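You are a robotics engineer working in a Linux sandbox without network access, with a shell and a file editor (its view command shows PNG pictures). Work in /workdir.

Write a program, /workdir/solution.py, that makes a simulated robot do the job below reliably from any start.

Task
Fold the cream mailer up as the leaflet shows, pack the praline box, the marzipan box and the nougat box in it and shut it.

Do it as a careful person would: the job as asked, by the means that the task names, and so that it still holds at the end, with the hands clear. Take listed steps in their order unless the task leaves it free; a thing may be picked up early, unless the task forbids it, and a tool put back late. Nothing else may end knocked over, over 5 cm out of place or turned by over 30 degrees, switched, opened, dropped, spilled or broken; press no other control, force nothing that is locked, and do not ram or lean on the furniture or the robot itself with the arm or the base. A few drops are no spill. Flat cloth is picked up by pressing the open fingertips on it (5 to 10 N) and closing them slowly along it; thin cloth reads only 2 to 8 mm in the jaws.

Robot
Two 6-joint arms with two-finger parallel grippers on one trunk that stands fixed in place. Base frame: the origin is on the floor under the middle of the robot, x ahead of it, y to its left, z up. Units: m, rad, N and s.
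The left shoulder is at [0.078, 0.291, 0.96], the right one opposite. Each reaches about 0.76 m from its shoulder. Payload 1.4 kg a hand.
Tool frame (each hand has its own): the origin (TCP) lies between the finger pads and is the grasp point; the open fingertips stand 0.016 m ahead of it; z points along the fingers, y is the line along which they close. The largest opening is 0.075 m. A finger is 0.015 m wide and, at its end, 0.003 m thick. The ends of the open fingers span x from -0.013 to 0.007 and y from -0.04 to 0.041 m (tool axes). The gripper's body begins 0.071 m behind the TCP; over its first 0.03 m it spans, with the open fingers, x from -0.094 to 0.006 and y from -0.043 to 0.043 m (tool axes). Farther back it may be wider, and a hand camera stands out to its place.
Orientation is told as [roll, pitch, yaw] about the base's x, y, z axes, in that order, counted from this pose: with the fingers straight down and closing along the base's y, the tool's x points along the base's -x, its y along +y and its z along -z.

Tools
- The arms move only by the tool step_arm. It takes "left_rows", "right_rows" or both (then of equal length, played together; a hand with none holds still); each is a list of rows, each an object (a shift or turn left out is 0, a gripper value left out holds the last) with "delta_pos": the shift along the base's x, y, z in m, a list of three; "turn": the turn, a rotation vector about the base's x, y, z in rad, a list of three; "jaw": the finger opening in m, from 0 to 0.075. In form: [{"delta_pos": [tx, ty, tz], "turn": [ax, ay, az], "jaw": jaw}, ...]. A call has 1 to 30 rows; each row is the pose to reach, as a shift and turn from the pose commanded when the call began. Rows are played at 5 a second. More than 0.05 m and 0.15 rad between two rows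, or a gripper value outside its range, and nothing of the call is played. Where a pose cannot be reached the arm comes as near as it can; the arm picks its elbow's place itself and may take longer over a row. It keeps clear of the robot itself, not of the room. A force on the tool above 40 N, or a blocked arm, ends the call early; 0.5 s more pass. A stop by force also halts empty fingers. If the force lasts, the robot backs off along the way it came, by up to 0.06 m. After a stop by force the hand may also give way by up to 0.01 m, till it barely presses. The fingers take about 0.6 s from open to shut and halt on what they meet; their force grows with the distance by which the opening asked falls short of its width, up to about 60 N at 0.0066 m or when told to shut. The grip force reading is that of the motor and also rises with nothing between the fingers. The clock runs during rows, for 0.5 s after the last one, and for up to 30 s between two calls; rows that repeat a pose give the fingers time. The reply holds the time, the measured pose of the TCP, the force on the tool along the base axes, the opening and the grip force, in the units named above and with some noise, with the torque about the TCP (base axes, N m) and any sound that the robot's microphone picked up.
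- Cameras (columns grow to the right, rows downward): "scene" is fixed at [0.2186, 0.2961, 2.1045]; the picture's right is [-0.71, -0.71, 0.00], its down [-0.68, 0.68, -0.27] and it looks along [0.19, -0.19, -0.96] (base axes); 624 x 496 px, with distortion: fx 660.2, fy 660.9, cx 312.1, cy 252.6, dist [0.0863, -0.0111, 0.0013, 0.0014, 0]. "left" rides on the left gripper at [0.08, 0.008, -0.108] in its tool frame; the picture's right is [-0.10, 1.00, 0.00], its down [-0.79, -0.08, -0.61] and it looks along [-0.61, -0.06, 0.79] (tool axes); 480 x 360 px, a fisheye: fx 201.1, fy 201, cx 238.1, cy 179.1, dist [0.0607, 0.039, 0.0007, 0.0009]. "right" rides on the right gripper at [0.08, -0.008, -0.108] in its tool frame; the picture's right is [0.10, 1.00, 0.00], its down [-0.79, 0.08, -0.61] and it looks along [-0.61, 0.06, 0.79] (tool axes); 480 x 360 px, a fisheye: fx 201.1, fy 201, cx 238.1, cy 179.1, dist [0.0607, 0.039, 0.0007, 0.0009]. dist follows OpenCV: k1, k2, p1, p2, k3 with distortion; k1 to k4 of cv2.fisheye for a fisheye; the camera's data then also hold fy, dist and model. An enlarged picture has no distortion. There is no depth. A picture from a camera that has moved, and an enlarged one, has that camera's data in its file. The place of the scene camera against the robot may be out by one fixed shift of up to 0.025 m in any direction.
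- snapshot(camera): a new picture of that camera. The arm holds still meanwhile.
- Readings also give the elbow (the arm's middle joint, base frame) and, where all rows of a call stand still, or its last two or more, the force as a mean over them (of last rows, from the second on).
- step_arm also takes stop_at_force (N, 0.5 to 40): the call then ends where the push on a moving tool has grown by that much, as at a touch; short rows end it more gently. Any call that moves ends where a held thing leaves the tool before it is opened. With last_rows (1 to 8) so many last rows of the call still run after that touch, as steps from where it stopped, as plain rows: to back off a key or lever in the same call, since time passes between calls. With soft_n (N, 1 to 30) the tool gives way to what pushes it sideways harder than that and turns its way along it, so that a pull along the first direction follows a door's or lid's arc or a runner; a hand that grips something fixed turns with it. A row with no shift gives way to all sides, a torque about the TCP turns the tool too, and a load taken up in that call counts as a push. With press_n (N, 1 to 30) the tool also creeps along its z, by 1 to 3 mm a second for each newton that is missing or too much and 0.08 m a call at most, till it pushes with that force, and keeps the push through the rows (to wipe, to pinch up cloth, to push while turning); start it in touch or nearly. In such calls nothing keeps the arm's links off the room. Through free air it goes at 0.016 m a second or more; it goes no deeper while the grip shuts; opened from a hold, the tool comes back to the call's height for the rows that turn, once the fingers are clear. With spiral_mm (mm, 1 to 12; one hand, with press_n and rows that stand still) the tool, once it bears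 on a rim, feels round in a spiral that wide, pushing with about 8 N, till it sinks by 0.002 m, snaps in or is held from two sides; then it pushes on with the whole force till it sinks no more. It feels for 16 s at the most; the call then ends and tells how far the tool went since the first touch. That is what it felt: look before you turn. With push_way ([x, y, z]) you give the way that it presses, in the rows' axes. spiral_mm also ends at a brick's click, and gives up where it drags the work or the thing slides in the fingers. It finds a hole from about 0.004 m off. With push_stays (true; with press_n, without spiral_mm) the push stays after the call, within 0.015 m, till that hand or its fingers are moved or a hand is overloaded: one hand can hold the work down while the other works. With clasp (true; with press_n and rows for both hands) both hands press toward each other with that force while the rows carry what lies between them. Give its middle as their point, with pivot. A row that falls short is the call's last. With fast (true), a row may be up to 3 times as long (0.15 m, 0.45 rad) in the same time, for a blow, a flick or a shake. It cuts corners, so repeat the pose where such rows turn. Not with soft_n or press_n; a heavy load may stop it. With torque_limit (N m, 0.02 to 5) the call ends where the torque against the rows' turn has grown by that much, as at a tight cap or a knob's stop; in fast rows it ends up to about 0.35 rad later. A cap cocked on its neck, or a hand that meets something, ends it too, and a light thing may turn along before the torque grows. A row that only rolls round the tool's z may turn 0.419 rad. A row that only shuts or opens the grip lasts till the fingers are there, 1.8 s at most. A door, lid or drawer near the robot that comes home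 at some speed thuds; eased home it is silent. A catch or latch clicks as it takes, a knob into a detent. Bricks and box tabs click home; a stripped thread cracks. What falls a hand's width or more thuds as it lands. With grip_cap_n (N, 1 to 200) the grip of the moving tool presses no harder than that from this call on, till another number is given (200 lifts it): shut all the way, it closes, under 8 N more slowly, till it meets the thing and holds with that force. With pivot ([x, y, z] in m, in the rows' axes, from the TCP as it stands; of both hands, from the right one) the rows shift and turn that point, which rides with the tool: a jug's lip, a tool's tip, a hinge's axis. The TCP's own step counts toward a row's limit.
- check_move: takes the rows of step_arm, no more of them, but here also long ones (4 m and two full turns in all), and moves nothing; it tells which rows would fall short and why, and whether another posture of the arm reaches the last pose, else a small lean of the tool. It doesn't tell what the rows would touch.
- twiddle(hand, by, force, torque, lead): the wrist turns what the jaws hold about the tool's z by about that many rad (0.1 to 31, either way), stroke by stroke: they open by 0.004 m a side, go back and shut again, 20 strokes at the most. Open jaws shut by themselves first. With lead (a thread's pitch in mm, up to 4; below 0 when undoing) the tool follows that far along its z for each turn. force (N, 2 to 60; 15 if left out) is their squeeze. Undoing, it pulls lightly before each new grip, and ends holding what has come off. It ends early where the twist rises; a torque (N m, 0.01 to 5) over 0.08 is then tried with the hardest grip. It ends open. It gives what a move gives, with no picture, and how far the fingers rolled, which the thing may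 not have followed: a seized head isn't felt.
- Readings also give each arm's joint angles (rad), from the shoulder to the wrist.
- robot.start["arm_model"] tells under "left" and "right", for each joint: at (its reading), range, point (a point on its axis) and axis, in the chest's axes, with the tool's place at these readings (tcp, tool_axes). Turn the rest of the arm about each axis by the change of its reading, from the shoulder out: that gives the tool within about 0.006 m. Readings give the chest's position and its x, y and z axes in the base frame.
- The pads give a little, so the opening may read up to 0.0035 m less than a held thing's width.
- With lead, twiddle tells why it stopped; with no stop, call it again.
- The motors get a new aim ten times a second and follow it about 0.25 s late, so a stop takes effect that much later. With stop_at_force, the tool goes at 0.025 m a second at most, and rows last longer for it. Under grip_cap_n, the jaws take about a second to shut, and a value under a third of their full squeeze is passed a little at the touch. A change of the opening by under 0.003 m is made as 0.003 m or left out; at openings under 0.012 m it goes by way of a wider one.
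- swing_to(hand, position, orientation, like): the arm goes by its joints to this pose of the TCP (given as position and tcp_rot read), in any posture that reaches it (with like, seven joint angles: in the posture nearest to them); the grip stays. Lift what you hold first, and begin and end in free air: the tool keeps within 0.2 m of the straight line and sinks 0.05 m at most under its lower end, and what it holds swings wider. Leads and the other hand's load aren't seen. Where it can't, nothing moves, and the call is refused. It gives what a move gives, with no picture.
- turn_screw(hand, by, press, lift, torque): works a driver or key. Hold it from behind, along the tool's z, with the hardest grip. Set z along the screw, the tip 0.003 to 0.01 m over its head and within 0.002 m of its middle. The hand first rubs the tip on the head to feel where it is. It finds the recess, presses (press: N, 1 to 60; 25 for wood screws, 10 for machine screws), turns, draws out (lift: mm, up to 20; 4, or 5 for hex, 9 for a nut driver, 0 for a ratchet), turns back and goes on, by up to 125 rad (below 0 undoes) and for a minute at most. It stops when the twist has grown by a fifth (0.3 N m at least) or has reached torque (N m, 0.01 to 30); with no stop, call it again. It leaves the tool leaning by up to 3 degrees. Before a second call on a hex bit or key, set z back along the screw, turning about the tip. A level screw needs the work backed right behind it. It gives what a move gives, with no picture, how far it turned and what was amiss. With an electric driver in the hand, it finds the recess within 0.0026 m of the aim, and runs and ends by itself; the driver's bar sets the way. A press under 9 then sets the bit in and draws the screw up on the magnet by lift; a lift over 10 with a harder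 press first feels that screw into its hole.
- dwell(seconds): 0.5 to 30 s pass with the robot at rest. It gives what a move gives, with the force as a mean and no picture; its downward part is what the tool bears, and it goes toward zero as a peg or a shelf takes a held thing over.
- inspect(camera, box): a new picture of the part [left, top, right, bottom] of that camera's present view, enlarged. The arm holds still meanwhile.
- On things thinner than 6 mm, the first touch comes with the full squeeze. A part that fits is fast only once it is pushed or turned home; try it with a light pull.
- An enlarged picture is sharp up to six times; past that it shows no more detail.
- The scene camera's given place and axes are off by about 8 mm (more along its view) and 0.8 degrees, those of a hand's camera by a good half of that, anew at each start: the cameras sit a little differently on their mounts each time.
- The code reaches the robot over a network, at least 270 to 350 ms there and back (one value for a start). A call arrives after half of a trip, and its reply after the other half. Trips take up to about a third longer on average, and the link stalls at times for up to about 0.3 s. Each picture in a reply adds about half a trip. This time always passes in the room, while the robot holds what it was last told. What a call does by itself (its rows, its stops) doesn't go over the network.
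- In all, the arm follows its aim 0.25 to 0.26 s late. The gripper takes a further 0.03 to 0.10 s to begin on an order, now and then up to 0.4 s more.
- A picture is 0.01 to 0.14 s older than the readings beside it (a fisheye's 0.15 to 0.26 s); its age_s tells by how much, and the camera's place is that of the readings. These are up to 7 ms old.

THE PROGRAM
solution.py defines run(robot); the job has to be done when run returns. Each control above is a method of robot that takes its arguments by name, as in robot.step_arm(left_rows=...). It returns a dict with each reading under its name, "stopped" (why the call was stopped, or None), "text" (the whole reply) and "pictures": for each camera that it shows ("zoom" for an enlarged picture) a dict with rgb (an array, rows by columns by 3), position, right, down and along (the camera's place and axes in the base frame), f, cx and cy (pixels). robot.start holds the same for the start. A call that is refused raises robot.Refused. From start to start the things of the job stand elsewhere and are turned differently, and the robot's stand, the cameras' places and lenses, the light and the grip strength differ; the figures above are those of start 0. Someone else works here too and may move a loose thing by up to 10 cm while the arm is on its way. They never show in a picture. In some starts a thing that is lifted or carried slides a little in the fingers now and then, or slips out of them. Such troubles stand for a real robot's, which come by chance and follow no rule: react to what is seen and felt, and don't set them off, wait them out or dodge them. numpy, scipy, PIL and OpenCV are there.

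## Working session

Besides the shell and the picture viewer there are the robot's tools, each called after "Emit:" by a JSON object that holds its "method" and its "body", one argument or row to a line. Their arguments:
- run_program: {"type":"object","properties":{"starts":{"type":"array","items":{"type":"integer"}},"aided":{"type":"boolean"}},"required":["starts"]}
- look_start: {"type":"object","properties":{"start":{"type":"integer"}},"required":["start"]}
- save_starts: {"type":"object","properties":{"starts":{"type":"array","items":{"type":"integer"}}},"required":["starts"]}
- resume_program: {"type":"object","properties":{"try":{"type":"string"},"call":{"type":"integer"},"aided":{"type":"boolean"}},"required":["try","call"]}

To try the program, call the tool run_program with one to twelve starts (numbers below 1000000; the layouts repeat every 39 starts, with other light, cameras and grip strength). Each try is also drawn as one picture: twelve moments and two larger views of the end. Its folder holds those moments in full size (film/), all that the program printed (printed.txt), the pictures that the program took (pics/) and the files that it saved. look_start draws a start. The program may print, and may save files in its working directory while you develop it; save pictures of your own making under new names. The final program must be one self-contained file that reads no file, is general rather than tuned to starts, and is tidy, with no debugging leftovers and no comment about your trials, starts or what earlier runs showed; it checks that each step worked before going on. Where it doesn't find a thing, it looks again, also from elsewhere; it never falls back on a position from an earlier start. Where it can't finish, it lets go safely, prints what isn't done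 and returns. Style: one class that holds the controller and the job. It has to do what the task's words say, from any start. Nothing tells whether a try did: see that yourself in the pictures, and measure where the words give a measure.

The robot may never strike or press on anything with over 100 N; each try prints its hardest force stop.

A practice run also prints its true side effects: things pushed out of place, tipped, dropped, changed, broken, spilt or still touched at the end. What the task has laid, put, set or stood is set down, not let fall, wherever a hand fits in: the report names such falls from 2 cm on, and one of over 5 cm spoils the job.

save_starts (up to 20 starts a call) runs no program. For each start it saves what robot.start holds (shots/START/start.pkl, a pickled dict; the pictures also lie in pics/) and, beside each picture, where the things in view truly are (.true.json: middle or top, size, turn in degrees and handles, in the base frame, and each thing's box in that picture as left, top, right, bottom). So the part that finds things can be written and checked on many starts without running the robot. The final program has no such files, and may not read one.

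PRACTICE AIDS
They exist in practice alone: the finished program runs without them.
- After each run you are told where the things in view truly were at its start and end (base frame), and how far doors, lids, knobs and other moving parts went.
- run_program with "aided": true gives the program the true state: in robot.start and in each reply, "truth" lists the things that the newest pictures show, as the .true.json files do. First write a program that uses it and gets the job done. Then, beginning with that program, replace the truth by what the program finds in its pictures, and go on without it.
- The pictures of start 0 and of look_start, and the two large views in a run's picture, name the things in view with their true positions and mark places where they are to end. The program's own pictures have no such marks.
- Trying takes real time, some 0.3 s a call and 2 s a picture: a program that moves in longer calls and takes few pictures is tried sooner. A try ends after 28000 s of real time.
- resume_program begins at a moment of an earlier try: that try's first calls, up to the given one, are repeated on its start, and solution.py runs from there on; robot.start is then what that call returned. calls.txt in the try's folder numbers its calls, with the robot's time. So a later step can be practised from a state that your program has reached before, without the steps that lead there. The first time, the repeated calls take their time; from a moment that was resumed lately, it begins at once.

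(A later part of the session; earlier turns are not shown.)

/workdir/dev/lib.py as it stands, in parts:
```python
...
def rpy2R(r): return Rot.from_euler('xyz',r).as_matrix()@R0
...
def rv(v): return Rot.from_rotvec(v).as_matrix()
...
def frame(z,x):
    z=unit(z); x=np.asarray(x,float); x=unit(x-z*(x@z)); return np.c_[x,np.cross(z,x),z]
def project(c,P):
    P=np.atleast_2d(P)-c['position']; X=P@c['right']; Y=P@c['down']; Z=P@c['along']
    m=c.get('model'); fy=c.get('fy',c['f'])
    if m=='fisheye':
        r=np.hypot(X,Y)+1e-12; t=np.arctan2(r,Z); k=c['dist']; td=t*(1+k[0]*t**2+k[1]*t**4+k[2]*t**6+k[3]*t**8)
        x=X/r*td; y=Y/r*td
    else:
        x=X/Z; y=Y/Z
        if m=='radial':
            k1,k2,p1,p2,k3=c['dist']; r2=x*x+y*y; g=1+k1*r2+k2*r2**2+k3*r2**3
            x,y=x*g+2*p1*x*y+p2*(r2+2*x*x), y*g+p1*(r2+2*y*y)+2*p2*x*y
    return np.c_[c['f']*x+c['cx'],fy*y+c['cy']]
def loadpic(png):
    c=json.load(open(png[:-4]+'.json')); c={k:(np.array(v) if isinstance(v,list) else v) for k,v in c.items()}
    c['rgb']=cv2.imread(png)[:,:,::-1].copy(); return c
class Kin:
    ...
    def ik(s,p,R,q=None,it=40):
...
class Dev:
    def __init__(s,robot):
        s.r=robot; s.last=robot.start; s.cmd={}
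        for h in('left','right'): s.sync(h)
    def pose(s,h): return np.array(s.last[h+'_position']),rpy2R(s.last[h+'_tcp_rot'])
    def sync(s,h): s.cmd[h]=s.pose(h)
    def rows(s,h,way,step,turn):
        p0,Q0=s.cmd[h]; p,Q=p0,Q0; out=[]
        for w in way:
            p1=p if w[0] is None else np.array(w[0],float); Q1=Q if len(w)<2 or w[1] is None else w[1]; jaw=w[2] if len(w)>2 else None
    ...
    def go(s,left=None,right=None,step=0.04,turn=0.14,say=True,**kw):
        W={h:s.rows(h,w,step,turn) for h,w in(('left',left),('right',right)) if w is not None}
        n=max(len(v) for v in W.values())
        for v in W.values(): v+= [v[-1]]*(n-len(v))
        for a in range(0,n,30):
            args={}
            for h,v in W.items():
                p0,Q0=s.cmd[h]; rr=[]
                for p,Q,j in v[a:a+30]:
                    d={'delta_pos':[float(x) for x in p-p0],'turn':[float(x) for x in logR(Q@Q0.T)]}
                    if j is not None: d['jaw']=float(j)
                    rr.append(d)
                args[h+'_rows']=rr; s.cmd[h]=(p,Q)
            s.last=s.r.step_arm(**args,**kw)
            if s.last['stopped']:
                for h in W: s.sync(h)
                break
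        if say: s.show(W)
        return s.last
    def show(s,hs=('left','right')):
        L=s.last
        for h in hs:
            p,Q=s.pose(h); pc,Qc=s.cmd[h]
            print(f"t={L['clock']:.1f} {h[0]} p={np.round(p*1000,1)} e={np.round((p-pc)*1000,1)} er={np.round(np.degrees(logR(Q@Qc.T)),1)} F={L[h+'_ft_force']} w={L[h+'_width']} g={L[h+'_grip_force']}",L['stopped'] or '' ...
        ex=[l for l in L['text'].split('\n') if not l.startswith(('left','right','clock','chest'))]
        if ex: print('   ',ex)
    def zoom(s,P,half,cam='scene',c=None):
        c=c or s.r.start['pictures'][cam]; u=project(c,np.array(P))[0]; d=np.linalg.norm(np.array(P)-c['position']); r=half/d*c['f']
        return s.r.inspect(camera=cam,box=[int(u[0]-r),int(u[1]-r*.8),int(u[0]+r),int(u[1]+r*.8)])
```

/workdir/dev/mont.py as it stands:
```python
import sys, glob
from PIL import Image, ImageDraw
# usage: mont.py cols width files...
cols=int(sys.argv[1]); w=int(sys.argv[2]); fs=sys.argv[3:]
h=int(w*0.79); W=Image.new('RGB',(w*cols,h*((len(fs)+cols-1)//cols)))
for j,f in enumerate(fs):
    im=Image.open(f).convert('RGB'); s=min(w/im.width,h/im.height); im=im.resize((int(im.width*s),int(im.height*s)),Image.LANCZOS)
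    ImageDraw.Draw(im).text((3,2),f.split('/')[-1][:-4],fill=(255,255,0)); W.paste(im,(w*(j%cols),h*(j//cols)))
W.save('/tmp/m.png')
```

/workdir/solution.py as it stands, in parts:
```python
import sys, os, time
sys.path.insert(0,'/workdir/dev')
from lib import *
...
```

Emit:
{"method": "run_program", "body": {
  "starts": [4]
}}

```text
start 4: the program ran to its end; ended at 26 s after 22 calls; force stops 0; side effects: none; picture: runs/005_start4/film.png
truly, at the start (base frame, m): cream mailer middle [0.373, 0.062, 0.721], turned -87.0 degrees; praline box middle [0.372, -0.365, 0.739], turned 49.0 degrees; cream mailer inside top [0.377, 0.062, 0.723], turned -87.0 degrees; marzipan box middle [0.424, -0.307, 0.738], turned 49.0 degrees; nougat box middle [0.475, -0.248, 0.738], turned 49.0 degrees; cream mailer front wall middle [0.288, 0.057, 0.721], turned to 0.0 degrees (shut 90.0, open 0.0); cream mailer right front ear middle [0.295, -0.052, 0.721], turned to -0.0 degrees (shut 90.0, open 0.0); treats board middle [0.424, -0.307, 0.725], turned 49.0 degrees; cream mailer right outer wall middle [0.38, -0.058, 0.721], turned to -0.0 degrees (shut 90.0, open 0.0); cream mailer left front ear middle [0.283, 0.166, 0.721], turned to -0.0 degrees (shut 90.0, open 0.0); cream mailer right inner wall middle [0.384, -0.127, 0.721], turned to 0.0 degrees (shut 90.0, open 0.0); cream mailer right wall top middle [0.382, -0.093, 0.721], turned to 0.0 degrees (shut 90.0, open 0.0); cream mailer left outer wall middle [0.366, 0.182, 0.721], turned to -0.0 degrees (shut 90.0, open 0.0); cream mailer back wall middle [0.459, 0.067, 0.721], turned to -0.0 degrees (shut 90.0, open 0.0); cream mailer right back ear middle [0.463, -0.042, 0.721], turned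 to 0.0 degrees (shut 90.0, open 0.0); cream mailer left wall top middle [0.364, 0.216, 0.721], turned to 0.0 degrees (shut 90.0, open 0.0)
truly, at the end (base frame, m): cream mailer middle [0.373, 0.062, 0.721], turned -87.0 degrees; praline box middle [0.372, -0.365, 0.739], turned 49.0 degrees; cream mailer inside top [0.377, 0.062, 0.723], turned -87.0 degrees; marzipan box middle [0.424, -0.307, 0.738], turned 49.0 degrees; nougat box middle [0.475, -0.248, 0.738], turned 49.0 degrees; cream mailer left inner wall middle [0.362, 0.251, 0.721], turned to 0.0 degrees (shut 90.0, open 0.0); cream mailer left wall top middle [0.364, 0.216, 0.721], turned to 0.0 degrees (shut 90.0, open 0.0); cream mailer left outer wall middle [0.366, 0.182, 0.721], turned to -0.0 degrees (shut 90.0, open 0.0); cream mailer left back ear middle [0.451, 0.175, 0.721], turned to 0.0 degrees (shut 90.0, open 0.0); cream mailer left front ear middle [0.283, 0.166, 0.721], turned to -0.0 degrees (shut 90.0, open 0.0); cream mailer left lid wing middle [0.537, 0.171, 0.721], turned to 0.0 degrees (shut 90.0, open 0.0); cream mailer back wall middle [0.459, 0.067, 0.721], turned to -0.0 degrees (shut 90.0, open 0.0); cream mailer front wall middle [0.288, 0.057, 0.721], turned to 0.0 degrees (shut 90.0, open 0.0); cream mailer lid middle [0.542, 0.071, 0.721], turned to -0.0 degrees (shut 90.0, open 0.0); treats board middle [0.424, -0.307, 0.725], turned 49.0 degrees; cream mailer tuck flap middle [0.622, 0.076, 0.721], turned to -0.0 degrees (shut 90.0, open 0.0)
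truly, parts that move: cream mailer front wall turns from 90 (shut) to 0 (open) degrees: 0 at the start, 0 to 0 on the way, 0 at the end; cream mailer right front ear turns from 90 (shut) to 0 (open) degrees: -0 at the start, -0 to -0 on the way, -0 at the end; cream mailer right outer wall turns from 90 (shut) to 0 (open) degrees: -0 at the start, -0 to -0 on the way, -0 at the end; cream mailer left front ear turns from 90 (shut) to 0 (open) degrees: -0 at the start, -0 to -0 on the way, -0 at the end; cream mailer right inner wall turns from 90 (shut) to 0 (open) degrees: 0 at the start, 0 to 0 on the way, 0 at the end; cream mailer right wall top turns from 90 (shut) to 0 (open) degrees: 0 at the start, 0 to 0 on the way, 0 at the end; cream mailer left outer wall turns from 90 (shut) to 0 (open) degrees: -0 at the start, -0 to -0 on the way, -0 at the end; cream mailer back wall turns from 90 (shut) to 0 (open) degrees: -0 at the start, -0 to -0 on the way, -0 at the end
t=3.5 l p=[ 197.7  550.9 1000.5] e=[-2.3  0.9  0.5] er=[0.8 0.1 0.2] F=[-2.5, -4.6, -2.8] w=0.075 g=0.0 
t=3.5 r p=[ 247.8 -452.9  999.2] e=[-2.2 -2.9 -0.8] er=[-0.7  0.2 -0.3] F=[-2.5, 0.8, -0.6] w=0.075 g=0.0 
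t=10.1 l p=[361.6 297.7 999.7] e=[ 1.6 -2.3 -0.3] er=[-0.4 -0.5 -0.2] F=[-4.9, 0.8, -2.1] w=0.075 g=0.0 
t=12.9 l p=[359.6 299.7 878.9] e=[-0.4 -0.3 -1.1] er=[-1.  -0.6  0. ] F=[-2.7, 1.7, 0.1] w=0.075 g=0.0 
[0.209, 0.761, 0.0, 1.41, 1.515, 2.142, 0.846]
t=17.9 l p=[358.7 302.2 877.4] e=[-1.3  2.2 -2.6] er=[0.8 0.8 0.2] F=[3.3, -1.1, -2.0] w=0.075 g=0.1 
[0.344, 0.822, 0.0, 1.484, 1.487, 2.084, -0.579]
t=20.9 l p=[358.9 301.9 877.2] e=[-1.1  1.9 -2.8] er=[0.8 0.7 0.1] F=[2.4, -0.9, -1.6] w=0.0 g=37.0 
[0.344, 0.822, 0.0, 1.485, 1.485, 2.084, -0.581]
t=25.2 l p=[359.3 297.1 877.1] e=[-0.7 -2.9 -2.9] er=[ 1.5 -2.3  3.1] F=[1.3, -0.9, -1.4] w=0.0 g=37.3 
[0.391, 0.599, 0.0, 1.742, 1.457, 2.049, -2.042]
```

```bash
cd /workdir; cat > /tmp/a.py <<'E'
import sys; sys.path.insert(0,'/workdir/dev')
from lib import *
import glob
fs=sorted(glob.glob('runs/005_start4/pics/*zoom.png'))
cs=[loadpic(f) for f in fs]
# rectified blank
yaw=np.radians(-86.7); C=np.array([0.373,0.062,0.723]); U=np.array([np.cos(yaw),np.sin(yaw),0]); V=np.array([-np.sin(yaw),np.cos(yaw),0])
s=3.0
uu,vv=np.meshgrid(np.arange(-260*s,260*s)/s,np.arange(310*s,-160*s,-1)/s)
P=C+(uu.reshape(-1,1)*U+vv.reshape(-1,1)*V)/1000
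acc=np.zeros(uu.shape+(3,)); w=np.zeros(uu.shape)
for c in cs[:8]:
    q=project(c,P).astype(np.float32).reshape(uu.shape+(2,))
    im=cv2.remap(c['rgb'],q[...,0],q[...,1],cv2.INTER_CUBIC); m=(q[...,0]>1)&(q[...,0]<622)&(q[...,1]>1)&(q[...,1]<495)
    acc+=im*m[...,None]; w+=m
im=(acc/np.maximum(w,1)[...,None]).astype(np.uint8)
cv2.imwrite('/tmp/blank_raw.png',im[:,:,::-1])
for x in range(-250,260,50): cv2.line(im,(int((x+260)*s),0),(int((x+260)*s),12),(255,0,0),1); cv2.putText(im,str(x),(int((x+260)*s),25),0,0.5,(255,255,0))
for y in range(-150,310,50): cv2.line(im,(0,int((310-y)*s)),(12,int((310-y)*s)),(255,0,0),1); cv2.putText(im,str(y),(14,int((310-y)*s)),0,0.5,(255,255,0))
cv2.imwrite('/tmp/blank.png',im[:,:,::-1])
out=[]
for k in (8,9,11,13,14,12):
    g=cs[k]['rgb']; g=(255*(g/255.)**0.5).astype(np.uint8); out.append(g); print(fs[k],cs[k]['f'],np.linalg.norm(cs[k]['position']-[0.36,0.3,0.9]))
cv2.imwrite('/tmp/m.png',np.vstack([np.hstack(out[:3]),np.hstack(out[3:])])[:,:,::-1])
E
python3 /tmp/a.py
```

```text
runs/005_start4/pics/014_zoom.png 1188.1 0.5944274724472279
runs/005_start4/pics/015_zoom.png 2521.2 0.5944274724472279
runs/005_start4/pics/019_zoom.png 2521.2 0.5944274724472279
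runs/005_start4/pics/022_zoom.png 2521.2 0.5944274724472279
runs/005_start4/pics/025_zoom.png 1188.1 0.5944274724472279
runs/005_start4/pics/021_zoom.png 1188.1 0.5944274724472279
```

View /tmp/blank.png

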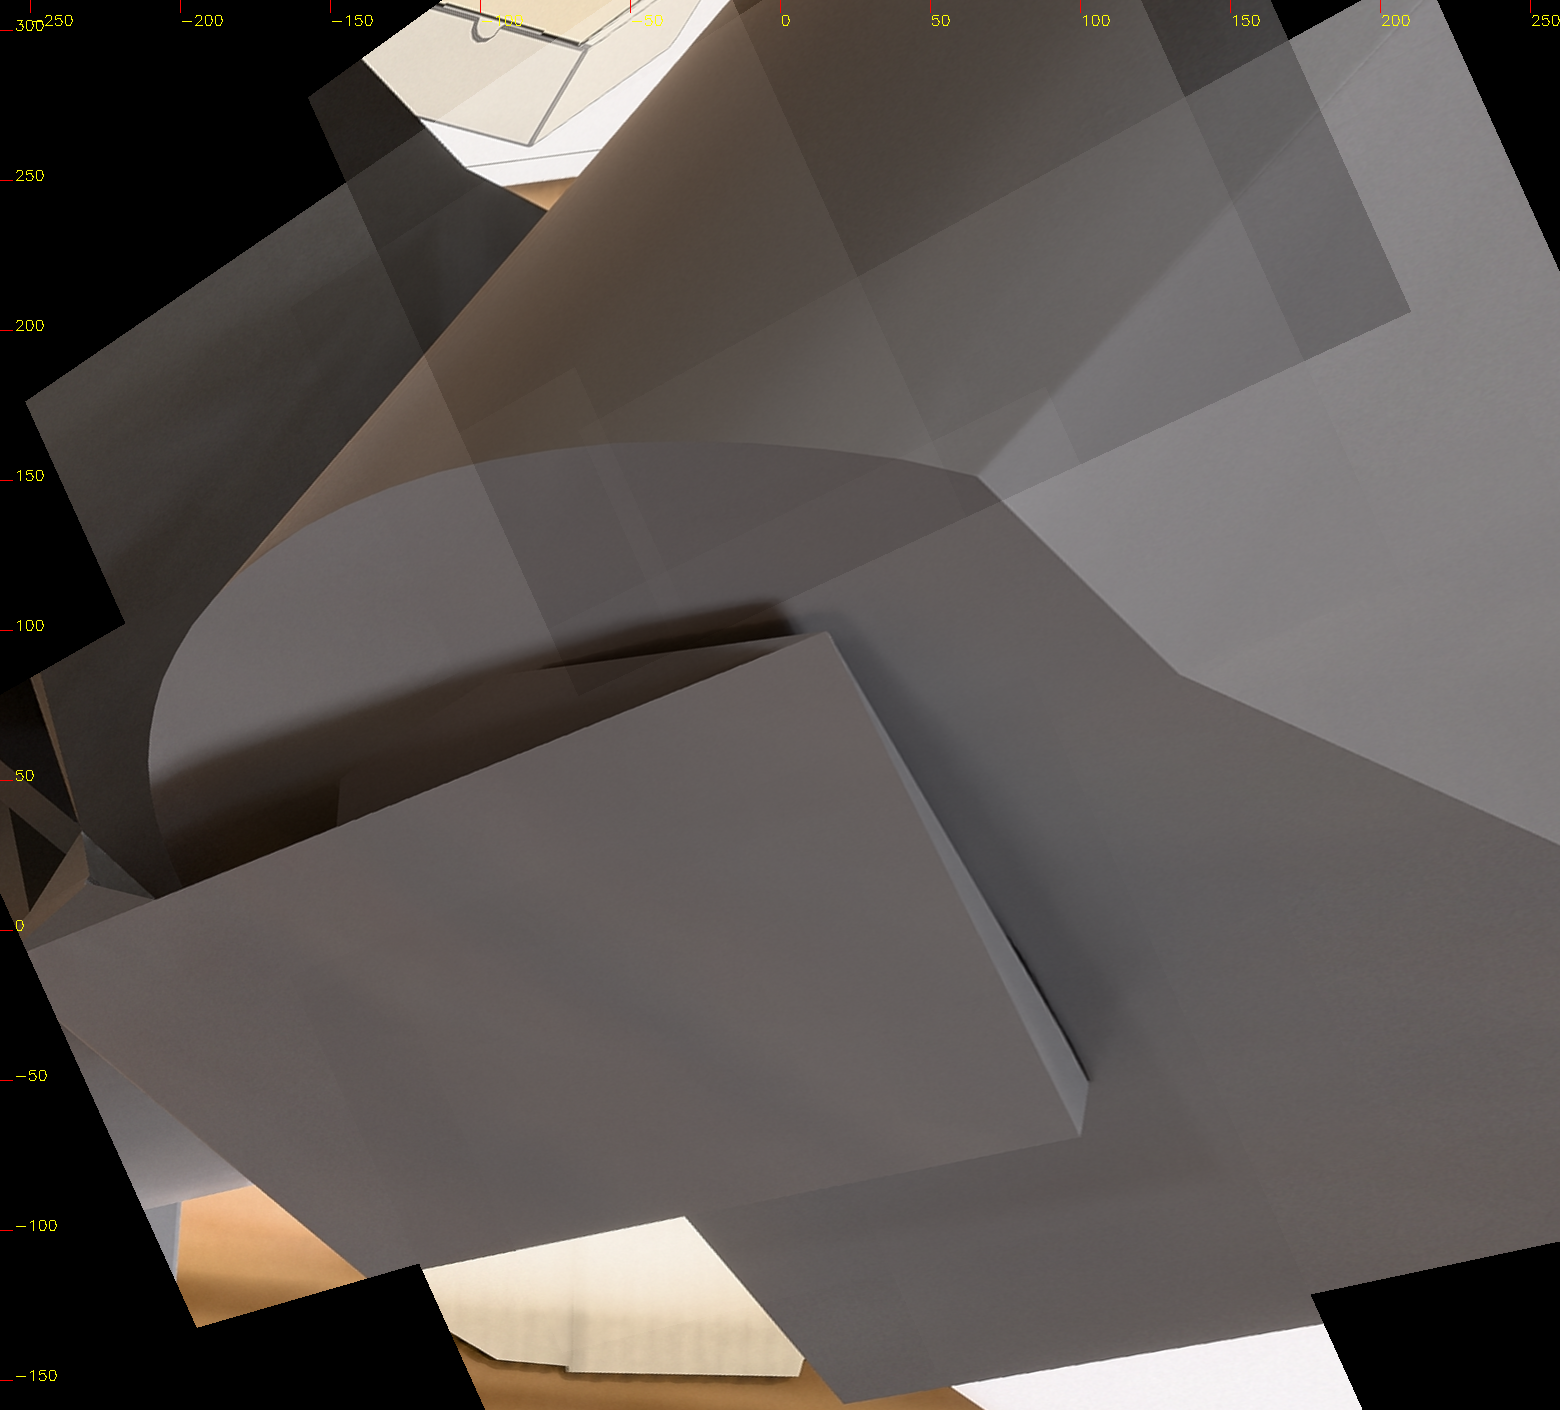

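View /tmp/m.png

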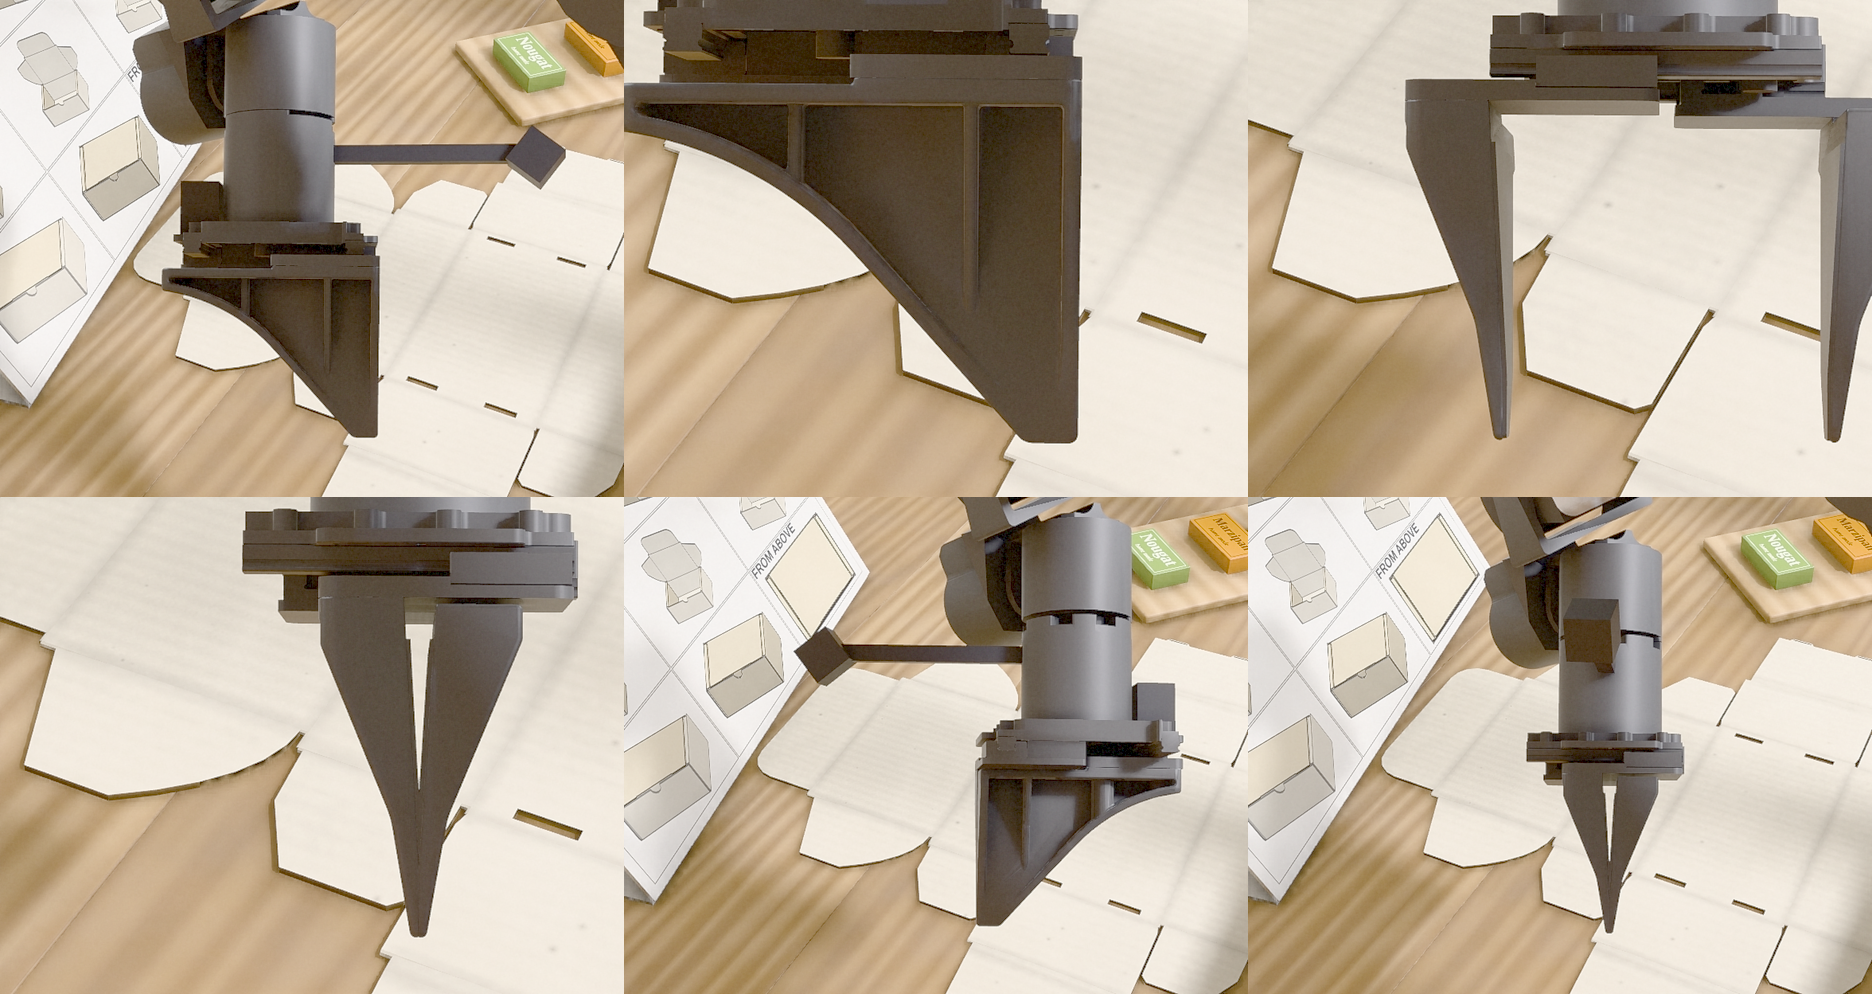

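```bash
cd /workdir
cat >> dev/lib.py <<'E'
def short(n): return ''.join(w[0] for w in n.replace('cream mailer','').split()).upper() if n!='cream mailer' else 'M'
def truth(r,say=True):
    T={t['name']:t for t in r.get('truth',[])}
    if say:
        m=T.get('cream mailer')
        print('   TRUE',(m['centre'],m['yaw'],m['tilt']) if m else None,' '.join(f"{short(n)}={t['now']:.0f}" for n,t in T.items() if 'now' in t and abs(t['now'])>0.9))
    return T
class Box:
    def __init__(s,x,y,yaw):
        a=np.radians(yaw); s.C=np.array([x,y,0.72]); s.R=rv([0,0,a])
    def __call__(s,u,v,z): return s.C+s.R@np.array([u,v,z])/1000
    def d(s,*v): return s.R@np.array(v,float)
    def inv(s,p): return s.R.T@(np.array(p)-s.C)*1000
E
cat > solution.py <<'E'
import sys, os, time
sys.path.insert(0,'/workdir/dev')
from lib import *
def run(robot):
    d=Dev(robot); B=Box(0.373,0.062,-86.7)
    d.go(left=[([0.55,0.42,0.95],)],right=[([0.25,-0.45,1.0],)])
    for u,v in ((0,0),(0,170),(-140,0),(140,0),(0,-70),(0,240),(-90,130),(90,130),(-90,-70),(90,-70)):
        d.zoom(B(u,v,0),0.125)
    R=rpy2R([0,0,-0.6])
    d.go(left=[(B(-50,10,60),R,0),(B(-50,10,30),)])
    for z in (24,20,17,14,11,8,5,2,5,8,11,14,17,20,24):
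        d.go(left=[(B(-50,10,z),),(None,),(None,)])
    truth(d.last)
E
```

```text
(no output)
```

Emit:
{"method": "run_program", "body": {
  "starts": [4],
  "aided": true
}}

```text
start 4: the program ran to its end; ended at 33 s after 27 calls; force stops 0; side effects: none; picture: runs/006_start4/film.png
truly, at the start (base frame, m): cream mailer middle [0.373, 0.062, 0.721], turned -87.0 degrees; praline box middle [0.372, -0.365, 0.739], turned 49.0 degrees; cream mailer inside top [0.377, 0.062, 0.723], turned -87.0 degrees; marzipan box middle [0.424, -0.307, 0.738], turned 49.0 degrees; nougat box middle [0.475, -0.248, 0.738], turned 49.0 degrees; cream mailer front wall middle [0.288, 0.057, 0.721], turned to 0.0 degrees (shut 90.0, open 0.0); cream mailer right front ear middle [0.295, -0.052, 0.721], turned to -0.0 degrees (shut 90.0, open 0.0); treats board middle [0.424, -0.307, 0.725], turned 49.0 degrees; cream mailer right outer wall middle [0.38, -0.058, 0.721], turned to -0.0 degrees (shut 90.0, open 0.0); cream mailer left front ear middle [0.283, 0.166, 0.721], turned to -0.0 degrees (shut 90.0, open 0.0); cream mailer right inner wall middle [0.384, -0.127, 0.721], turned to 0.0 degrees (shut 90.0, open 0.0); cream mailer right wall top middle [0.382, -0.093, 0.721], turned to 0.0 degrees (shut 90.0, open 0.0); cream mailer left outer wall middle [0.366, 0.182, 0.721], turned to -0.0 degrees (shut 90.0, open 0.0); cream mailer back wall middle [0.459, 0.067, 0.721], turned to -0.0 degrees (shut 90.0, open 0.0); cream mailer right back ear middle [0.463, -0.042, 0.721], turned to 0.0 degrees (shut 90.0, open 0.0); cream mailer left wall top middle [0.364, 0.216, 0.721], turned to 0.0 degrees (shut 90.0, open 0.0)
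truly, at the end (base frame, m): cream mailer middle [0.373, 0.062, 0.722], turned -87.0 degrees; praline box middle [0.372, -0.365, 0.739], turned 49.0 degrees; cream mailer inside top [0.377, 0.062, 0.723], turned -87.0 degrees; marzipan box middle [0.424, -0.307, 0.738], turned 49.0 degrees; nougat box middle [0.475, -0.248, 0.738], turned 49.0 degrees; cream mailer front wall middle [0.288, 0.057, 0.722], turned to 0.0 degrees (shut 90.0, open 0.0); cream mailer right front ear middle [0.295, -0.052, 0.722], turned to 0.0 degrees (shut 90.0, open 0.0); cream mailer right outer wall middle [0.38, -0.058, 0.722], turned to -0.0 degrees (shut 90.0, open 0.0); cream mailer right wall top middle [0.382, -0.093, 0.722], turned to -0.0 degrees (shut 90.0, open 0.0); cream mailer left front ear middle [0.283, 0.166, 0.721], turned to -0.0 degrees (shut 90.0, open 0.0); cream mailer back wall middle [0.459, 0.067, 0.721], turned to -0.0 degrees (shut 90.0, open 0.0); cream mailer right back ear middle [0.463, -0.042, 0.721], turned to 0.0 degrees (shut 90.0, open 0.0); cream mailer right inner wall middle [0.384, -0.127, 0.721], turned to -0.0 degrees (shut 90.0, open 0.0); cream mailer left outer wall middle [0.366, 0.182, 0.721], turned to -0.0 degrees (shut 90.0, open 0.0); cream mailer left wall top middle [0.364, 0.216, 0.721], turned to 0.0 degrees (shut 90.0, open 0.0); cream mailer left back ear middle [0.451, 0.175, 0.721], turned to -0.0 degrees (shut 90.0, open 0.0)
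truly, parts that move: cream mailer front wall turns from 90 (shut) to 0 (open) degrees: 0 at the start, 0 to 0 on the way, 0 at the end; cream mailer right front ear turns from 90 (shut) to 0 (open) degrees: -0 at the start, -0 to -0 on the way, 0 at the end; cream mailer right outer wall turns from 90 (shut) to 0 (open) degrees: -0 at the start, -0 to -0 on the way, -0 at the end; cream mailer left front ear turns from 90 (shut) to 0 (open) degrees: -0 at the start, -0 to -0 on the way, -0 at the end; cream mailer right inner wall turns from 90 (shut) to 0 (open) degrees: 0 at the start, 0 to 0 on the way, -0 at the end; cream mailer right wall top turns from 90 (shut) to 0 (open) degrees: 0 at the start, 0 to 0 on the way, -0 at the end; cream mailer left outer wall turns from 90 (shut) to 0 (open) degrees: -0 at the start, -0 to -0 on the way, -0 at the end; cream mailer back wall turns from 90 (shut) to 0 (open) degrees: -0 at the start, -0 to -0 on the way, -0 at the end
t=2.7 l p=[480.9 322.2 956.2] e=[-69.1 -97.8   6.2] er=[ 0.6 -1.3  0.3] F=[-8.9, -1.3, -2.9] w=0.075 g=0.0 
t=2.7 r p=[ 248.3 -453.8  999.1] e=[-1.7 -3.8 -0.9] er=[-0.7  0.1 -0.5] F=[-2.8, 1.0, -0.8] w=0.075 g=0.0 
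t=11.1 l p=[312.6  11.7 758.3] e=[ -67.5 -100.8    8.3] er=[-0.6 -0.4 -0.1] F=[-2.6, 2.1, 1.7] w=0.0 g=36.9 
t=12.5 l p=[312.   10.9 751.8] e=[ -68.1 -101.6    7.8] er=[-0.6 -0.4 -0.2] F=[0.0, 0.7, 1.8] w=0.0 g=36.3 
t=13.9 l p=[311.7  11.3 748. ] e=[ -68.4 -101.2    8. ] er=[-0.5 -0.3 -0.2] F=[-0.1, 0.6, 1.5] w=0.0 g=36.5 
t=15.5 l p=[312.2  11.  746. ] e=[ -67.9 -101.5    9. ] er=[-0.6 -0.4 -0.2] F=[0.3, 0.5, 1.5] w=0.0 g=37.0 
t=16.9 l p=[312.3  10.7 742.4] e=[ -67.8 -101.8    8.4] er=[-0.6 -0.4 -0.2] F=[-0.4, 0.0, 1.7] w=0.0 g=37.0 
t=18.4 l p=[312.4  10.3 740.6] e=[ -67.7 -102.2    9.6] er=[-0.7 -0.5 -0.2] F=[-0.1, 0.2, 1.8] w=0.0 g=36.4 
t=19.9 l p=[312.4  10.2 740.1] e=[ -67.7 -102.3   12.1] er=[-0.7 -0.5 -0.2] F=[0.6, -0.1, 3.0] w=0.0 g=37.0 
t=21.3 l p=[312.8  10.4 739.6] e=[ -67.3 -102.1   14.6] er=[-0.7 -0.5 -0.2] F=[0.0, 0.0, 4.9] w=0.0 g=36.9 
t=22.8 l p=[312.6  10.2 739.4] e=[ -67.5 -102.3   17.4] er=[-0.7 -0.5 -0.2] F=[0.3, -0.1, 5.5] w=0.0 g=36.6 
t=24.3 l p=[312.5  10.1 739.6] e=[ -67.6 -102.4   14.6] er=[-0.7 -0.5 -0.2] F=[-0.1, 1.2, 5.3] w=0.0 g=36.4 
t=25.8 l p=[312.6  10.1 739.7] e=[ -67.5 -102.4   11.7] er=[-0.7 -0.5 -0.2] F=[1.3, -1.4, 5.4] w=0.0 g=36.9 
t=27.3 l p=[312.7  10.4 739.9] e=[ -67.4 -102.1    8.9] er=[-0.7 -0.5 -0.2] F=[0.5, -0.8, 3.1] w=0.0 g=36.8 
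t=28.7 l p=[312.2  10.5 740.2] e=[ -67.9 -102.     6.2] er=[-0.7 -0.5 -0.2] F=[0.8, 0.0, 3.0] w=0.0 g=36.7 
t=30.1 l p=[312.2  10.6 740.5] e=[ -67.9 -101.9    3.5] er=[-0.7 -0.5 -0.2] F=[1.7, -2.7, 0.3] w=0.0 g=37.1 
t=31.6 l p=[311.7  10.9 740.7] e=[ -68.4 -101.6    0.7] er=[-0.6 -0.4 -0.2] F=[1.2, -0.8, -0.6] w=0.0 g=37.2 
t=33.0 l p=[310.5  12.7 741.4] e=[-69.6 -99.8  -2.6] er=[-0.2 -0.  -0.2] F=[1.9, -0.8, -1.6] w=0.0 g=37.0 
   TRUE ([0.373, 0.062, 0.722], -87.0, 0)
```

```bash
cd /workdir; sed -i 's/005_start4/006_start4/; s/cs\[:8\]/cs[:10]/; s/^s=3.0/s=2.5/; /^out=/,$d' /tmp/a.py; python3 /tmp/a.py; cat runs/006_start4/printed.txt
```

```text
t=2.7 l p=[480.9 322.2 956.2] e=[-69.1 -97.8   6.2] er=[ 0.6 -1.3  0.3] F=[-8.9, -1.3, -2.9] w=0.075 g=0.0 
t=2.7 r p=[ 248.3 -453.8  999.1] e=[-1.7 -3.8 -0.9] er=[-0.7  0.1 -0.5] F=[-2.8, 1.0, -0.8] w=0.075 g=0.0 
t=11.1 l p=[312.6  11.7 758.3] e=[ -67.5 -100.8    8.3] er=[-0.6 -0.4 -0.1] F=[-2.6, 2.1, 1.7] w=0.0 g=36.9 
t=12.5 l p=[312.   10.9 751.8] e=[ -68.1 -101.6    7.8] er=[-0.6 -0.4 -0.2] F=[0.0, 0.7, 1.8] w=0.0 g=36.3 
t=13.9 l p=[311.7  11.3 748. ] e=[ -68.4 -101.2    8. ] er=[-0.5 -0.3 -0.2] F=[-0.1, 0.6, 1.5] w=0.0 g=36.5 
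t=15.5 l p=[312.2  11.  746. ] e=[ -67.9 -101.5    9. ] er=[-0.6 -0.4 -0.2] F=[0.3, 0.5, 1.5] w=0.0 g=37.0 
t=16.9 l p=[312.3  10.7 742.4] e=[ -67.8 -101.8    8.4] er=[-0.6 -0.4 -0.2] F=[-0.4, 0.0, 1.7] w=0.0 g=37.0 
t=18.4 l p=[312.4  10.3 740.6] e=[ -67.7 -102.2    9.6] er=[-0.7 -0.5 -0.2] F=[-0.1, 0.2, 1.8] w=0.0 g=36.4 
t=19.9 l p=[312.4  10.2 740.1] e=[ -67.7 -102.3   12.1] er=[-0.7 -0.5 -0.2] F=[0.6, -0.1, 3.0] w=0.0 g=37.0 
t=21.3 l p=[312.8  10.4 739.6] e=[ -67.3 -102.1   14.6] er=[-0.7 -0.5 -0.2] F=[0.0, 0.0, 4.9] w=0.0 g=36.9 
t=22.8 l p=[312.6  10.2 739.4] e=[ -67.5 -102.3   17.4] er=[-0.7 -0.5 -0.2] F=[0.3, -0.1, 5.5] w=0.0 g=36.6 
t=24.3 l p=[312.5  10.1 739.6] e=[ -67.6 -102.4   14.6] er=[-0.7 -0.5 -0.2] F=[-0.1, 1.2, 5.3] w=0.0 g=36.4 
t=25.8 l p=[312.6  10.1 739.7] e=[ -67.5 -102.4   11.7] er=[-0.7 -0.5 -0.2] F=[1.3, -1.4, 5.4] w=0.0 g=36.9 
t=27.3 l p=[312.7  10.4 739.9] e=[ -67.4 -102.1    8.9] er=[-0.7 -0.5 -0.2] F=[0.5, -0.8, 3.1] w=0.0 g=36.8 
t=28.7 l p=[312.2  10.5 740.2] e=[ -67.9 -102.     6.2] er=[-0.7 -0.5 -0.2] F=[0.8, 0.0, 3.0] w=0.0 g=36.7 
t=30.1 l p=[312.2  10.6 740.5] e=[ -67.9 -101.9    3.5] er=[-0.7 -0.5 -0.2] F=[1.7, -2.7, 0.3] w=0.0 g=37.1 
t=31.6 l p=[311.7  10.9 740.7] e=[ -68.4 -101.6    0.7] er=[-0.6 -0.4 -0.2] F=[1.2, -0.8, -0.6] w=0.0 g=37.2 
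t=33.0 l p=[310.5  12.7 741.4] e=[-69.6 -99.8  -2.6] er=[-0.2 -0.  -0.2] F=[1.9, -0.8, -1.6] w=0.0 g=37.0 
   TRUE ([0.373, 0.062, 0.722], -87.0, 0) 
```

View /tmp/blank.png

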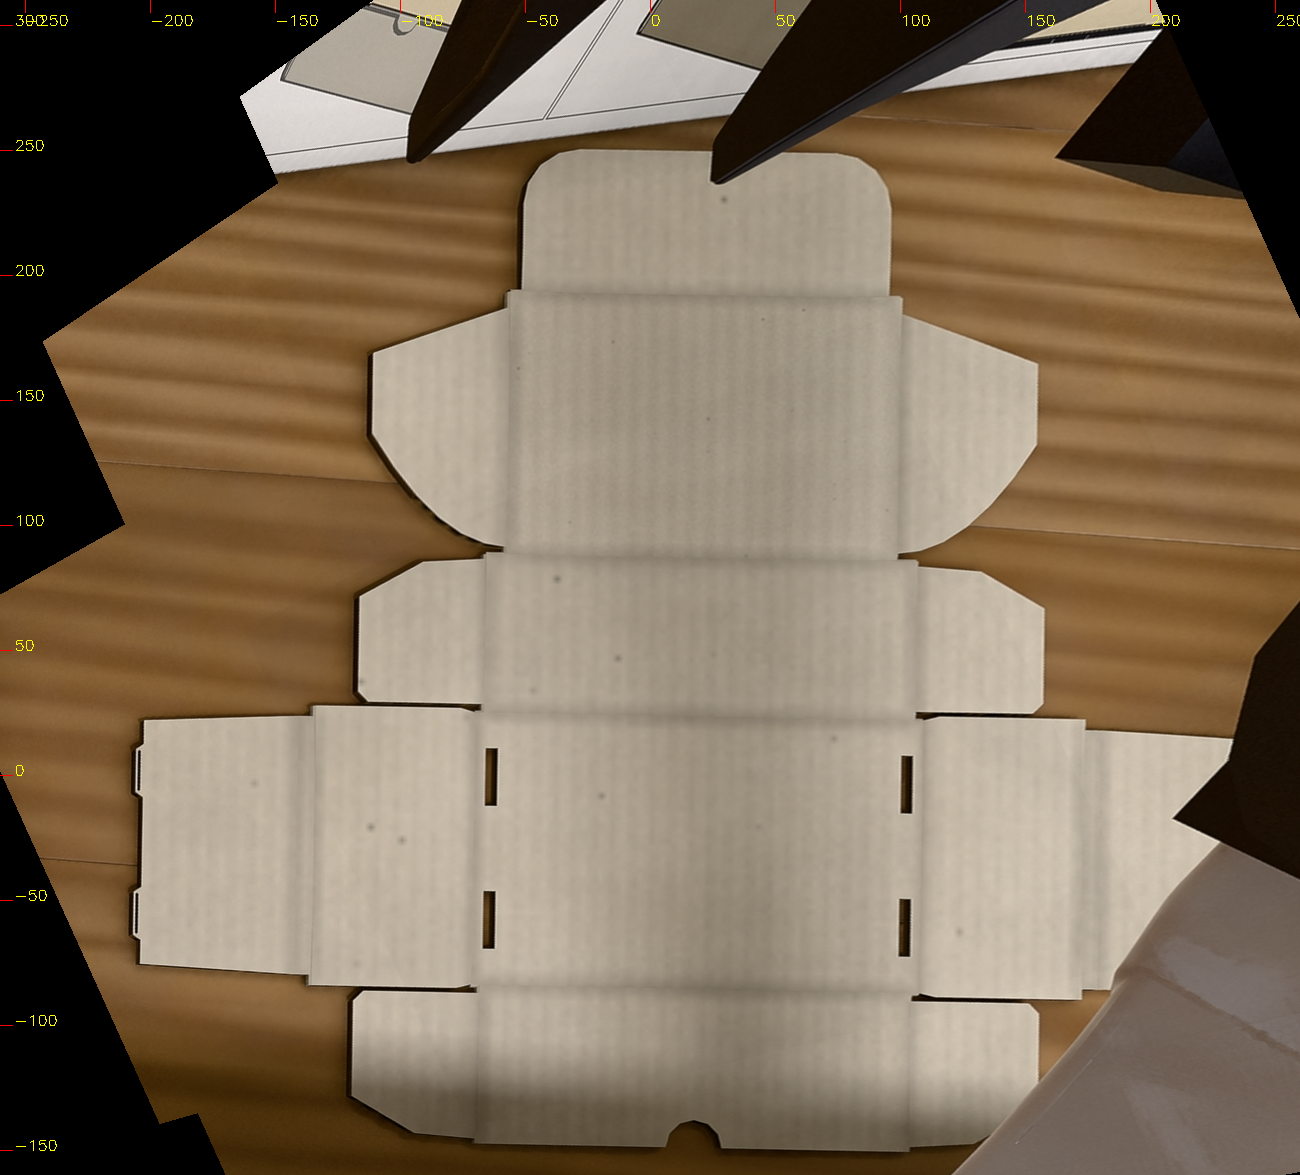

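```bash
cd /workdir
python3 - <<'E'
s=open('/workdir/dev/lib.py').read()
s=s.replace("""        for h in('left','right'): s.sync(h)
    def pose""","""        for h in('left','right'): s.sync(h)
        import pickle; m=robot.start.get('arm_model') or pickle.load(open('/workdir/shots/4/start.pkl','rb'))['arm_model']
        s.K={h:Kin(m[h]) for h in s.cmd}
        s.scene=robot.start.get('pictures',{}).get('scene')
    def q(s,h): return np.array(s.last[h+'_joint angles'])[[0,1,3,4,5,6]]
    def pose""")
s=s.replace("""        n=max(len(v) for v in W.values())
""","""        n=max(len(v) for v in W.values())
        for h,v in W.items():
            q=s.q(h)
            for p,Q,j in v:
                q,e=s.K[h].ik(p,Q,q)
                if e>1e-3: print('UNREACHABLE',h,p,q,e); break
""")
s=s.replace("if not l.startswith(('left','right','clock','chest'))","if not l.startswith(('left_','right_','left joints','right joints','clock','chest'))")
s=s.replace("c=c or s.r.start['pictures'][cam]","s.scene=s.scene or s.r.snapshot(camera='scene')['pictures']['scene']; c=c or s.scene")
s+='''
def tip(p,R,jaw=None,at=(0,0,0.016)): return (np.array(p)-R@np.array(at),R,jaw)
'''
open('/workdir/dev/lib.py','w').write(s)
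E
cat > solution.py <<'E'
import sys, os, time
sys.path.insert(0,'/workdir/dev')
from lib import *
def run(robot):
    d=Dev(robot); B=Box(0.373,0.062,-86.7); S=np.radians
    RL=frame(B.d(np.sin(S(20)),0,-np.cos(S(20))),B.d(0,-1,0))
    def RR(t): return frame(B.d(-np.sin(S(t)),0,-np.cos(S(t))),B.d(0,-1,0))
    d.go(left=[tip(B(-30,0,60),RL,0)],right=[tip(B(155,-85,150),RR(25),0),tip(B(155,-85,30),RR(25),0)])
    d.go(left=[tip(B(-30,0,-20),RL,0)],right=[tip(B(155,-85,-6),RR(25),0)],step=0.01)
    def look():
        truth(d.zoom(B(110,-95,20),0.09))
    look()
    d.go(right=[tip(B(128,-85,-5),RR(25))],step=0.004); look()
    d.go(right=[tip(B(126,-85,10),RR(25))],step=0.004); look()
    d.go(right=[tip(B(120,-85,20),RR(25))],step=0.004); look()
    d.go(right=[tip(B(105,-85,25),RR(25))],step=0.004); look()
    for u in (95,85,75,65,55):
        d.go(right=[tip(B(u,-85,28),RR(10))],step=0.008); look()
        d.go(right=[tip(B(120,-85,25),RR(25))],step=0.01); look()
    d.last=robot.dwell(seconds=20); look()
E
```

```text
(no output)
```

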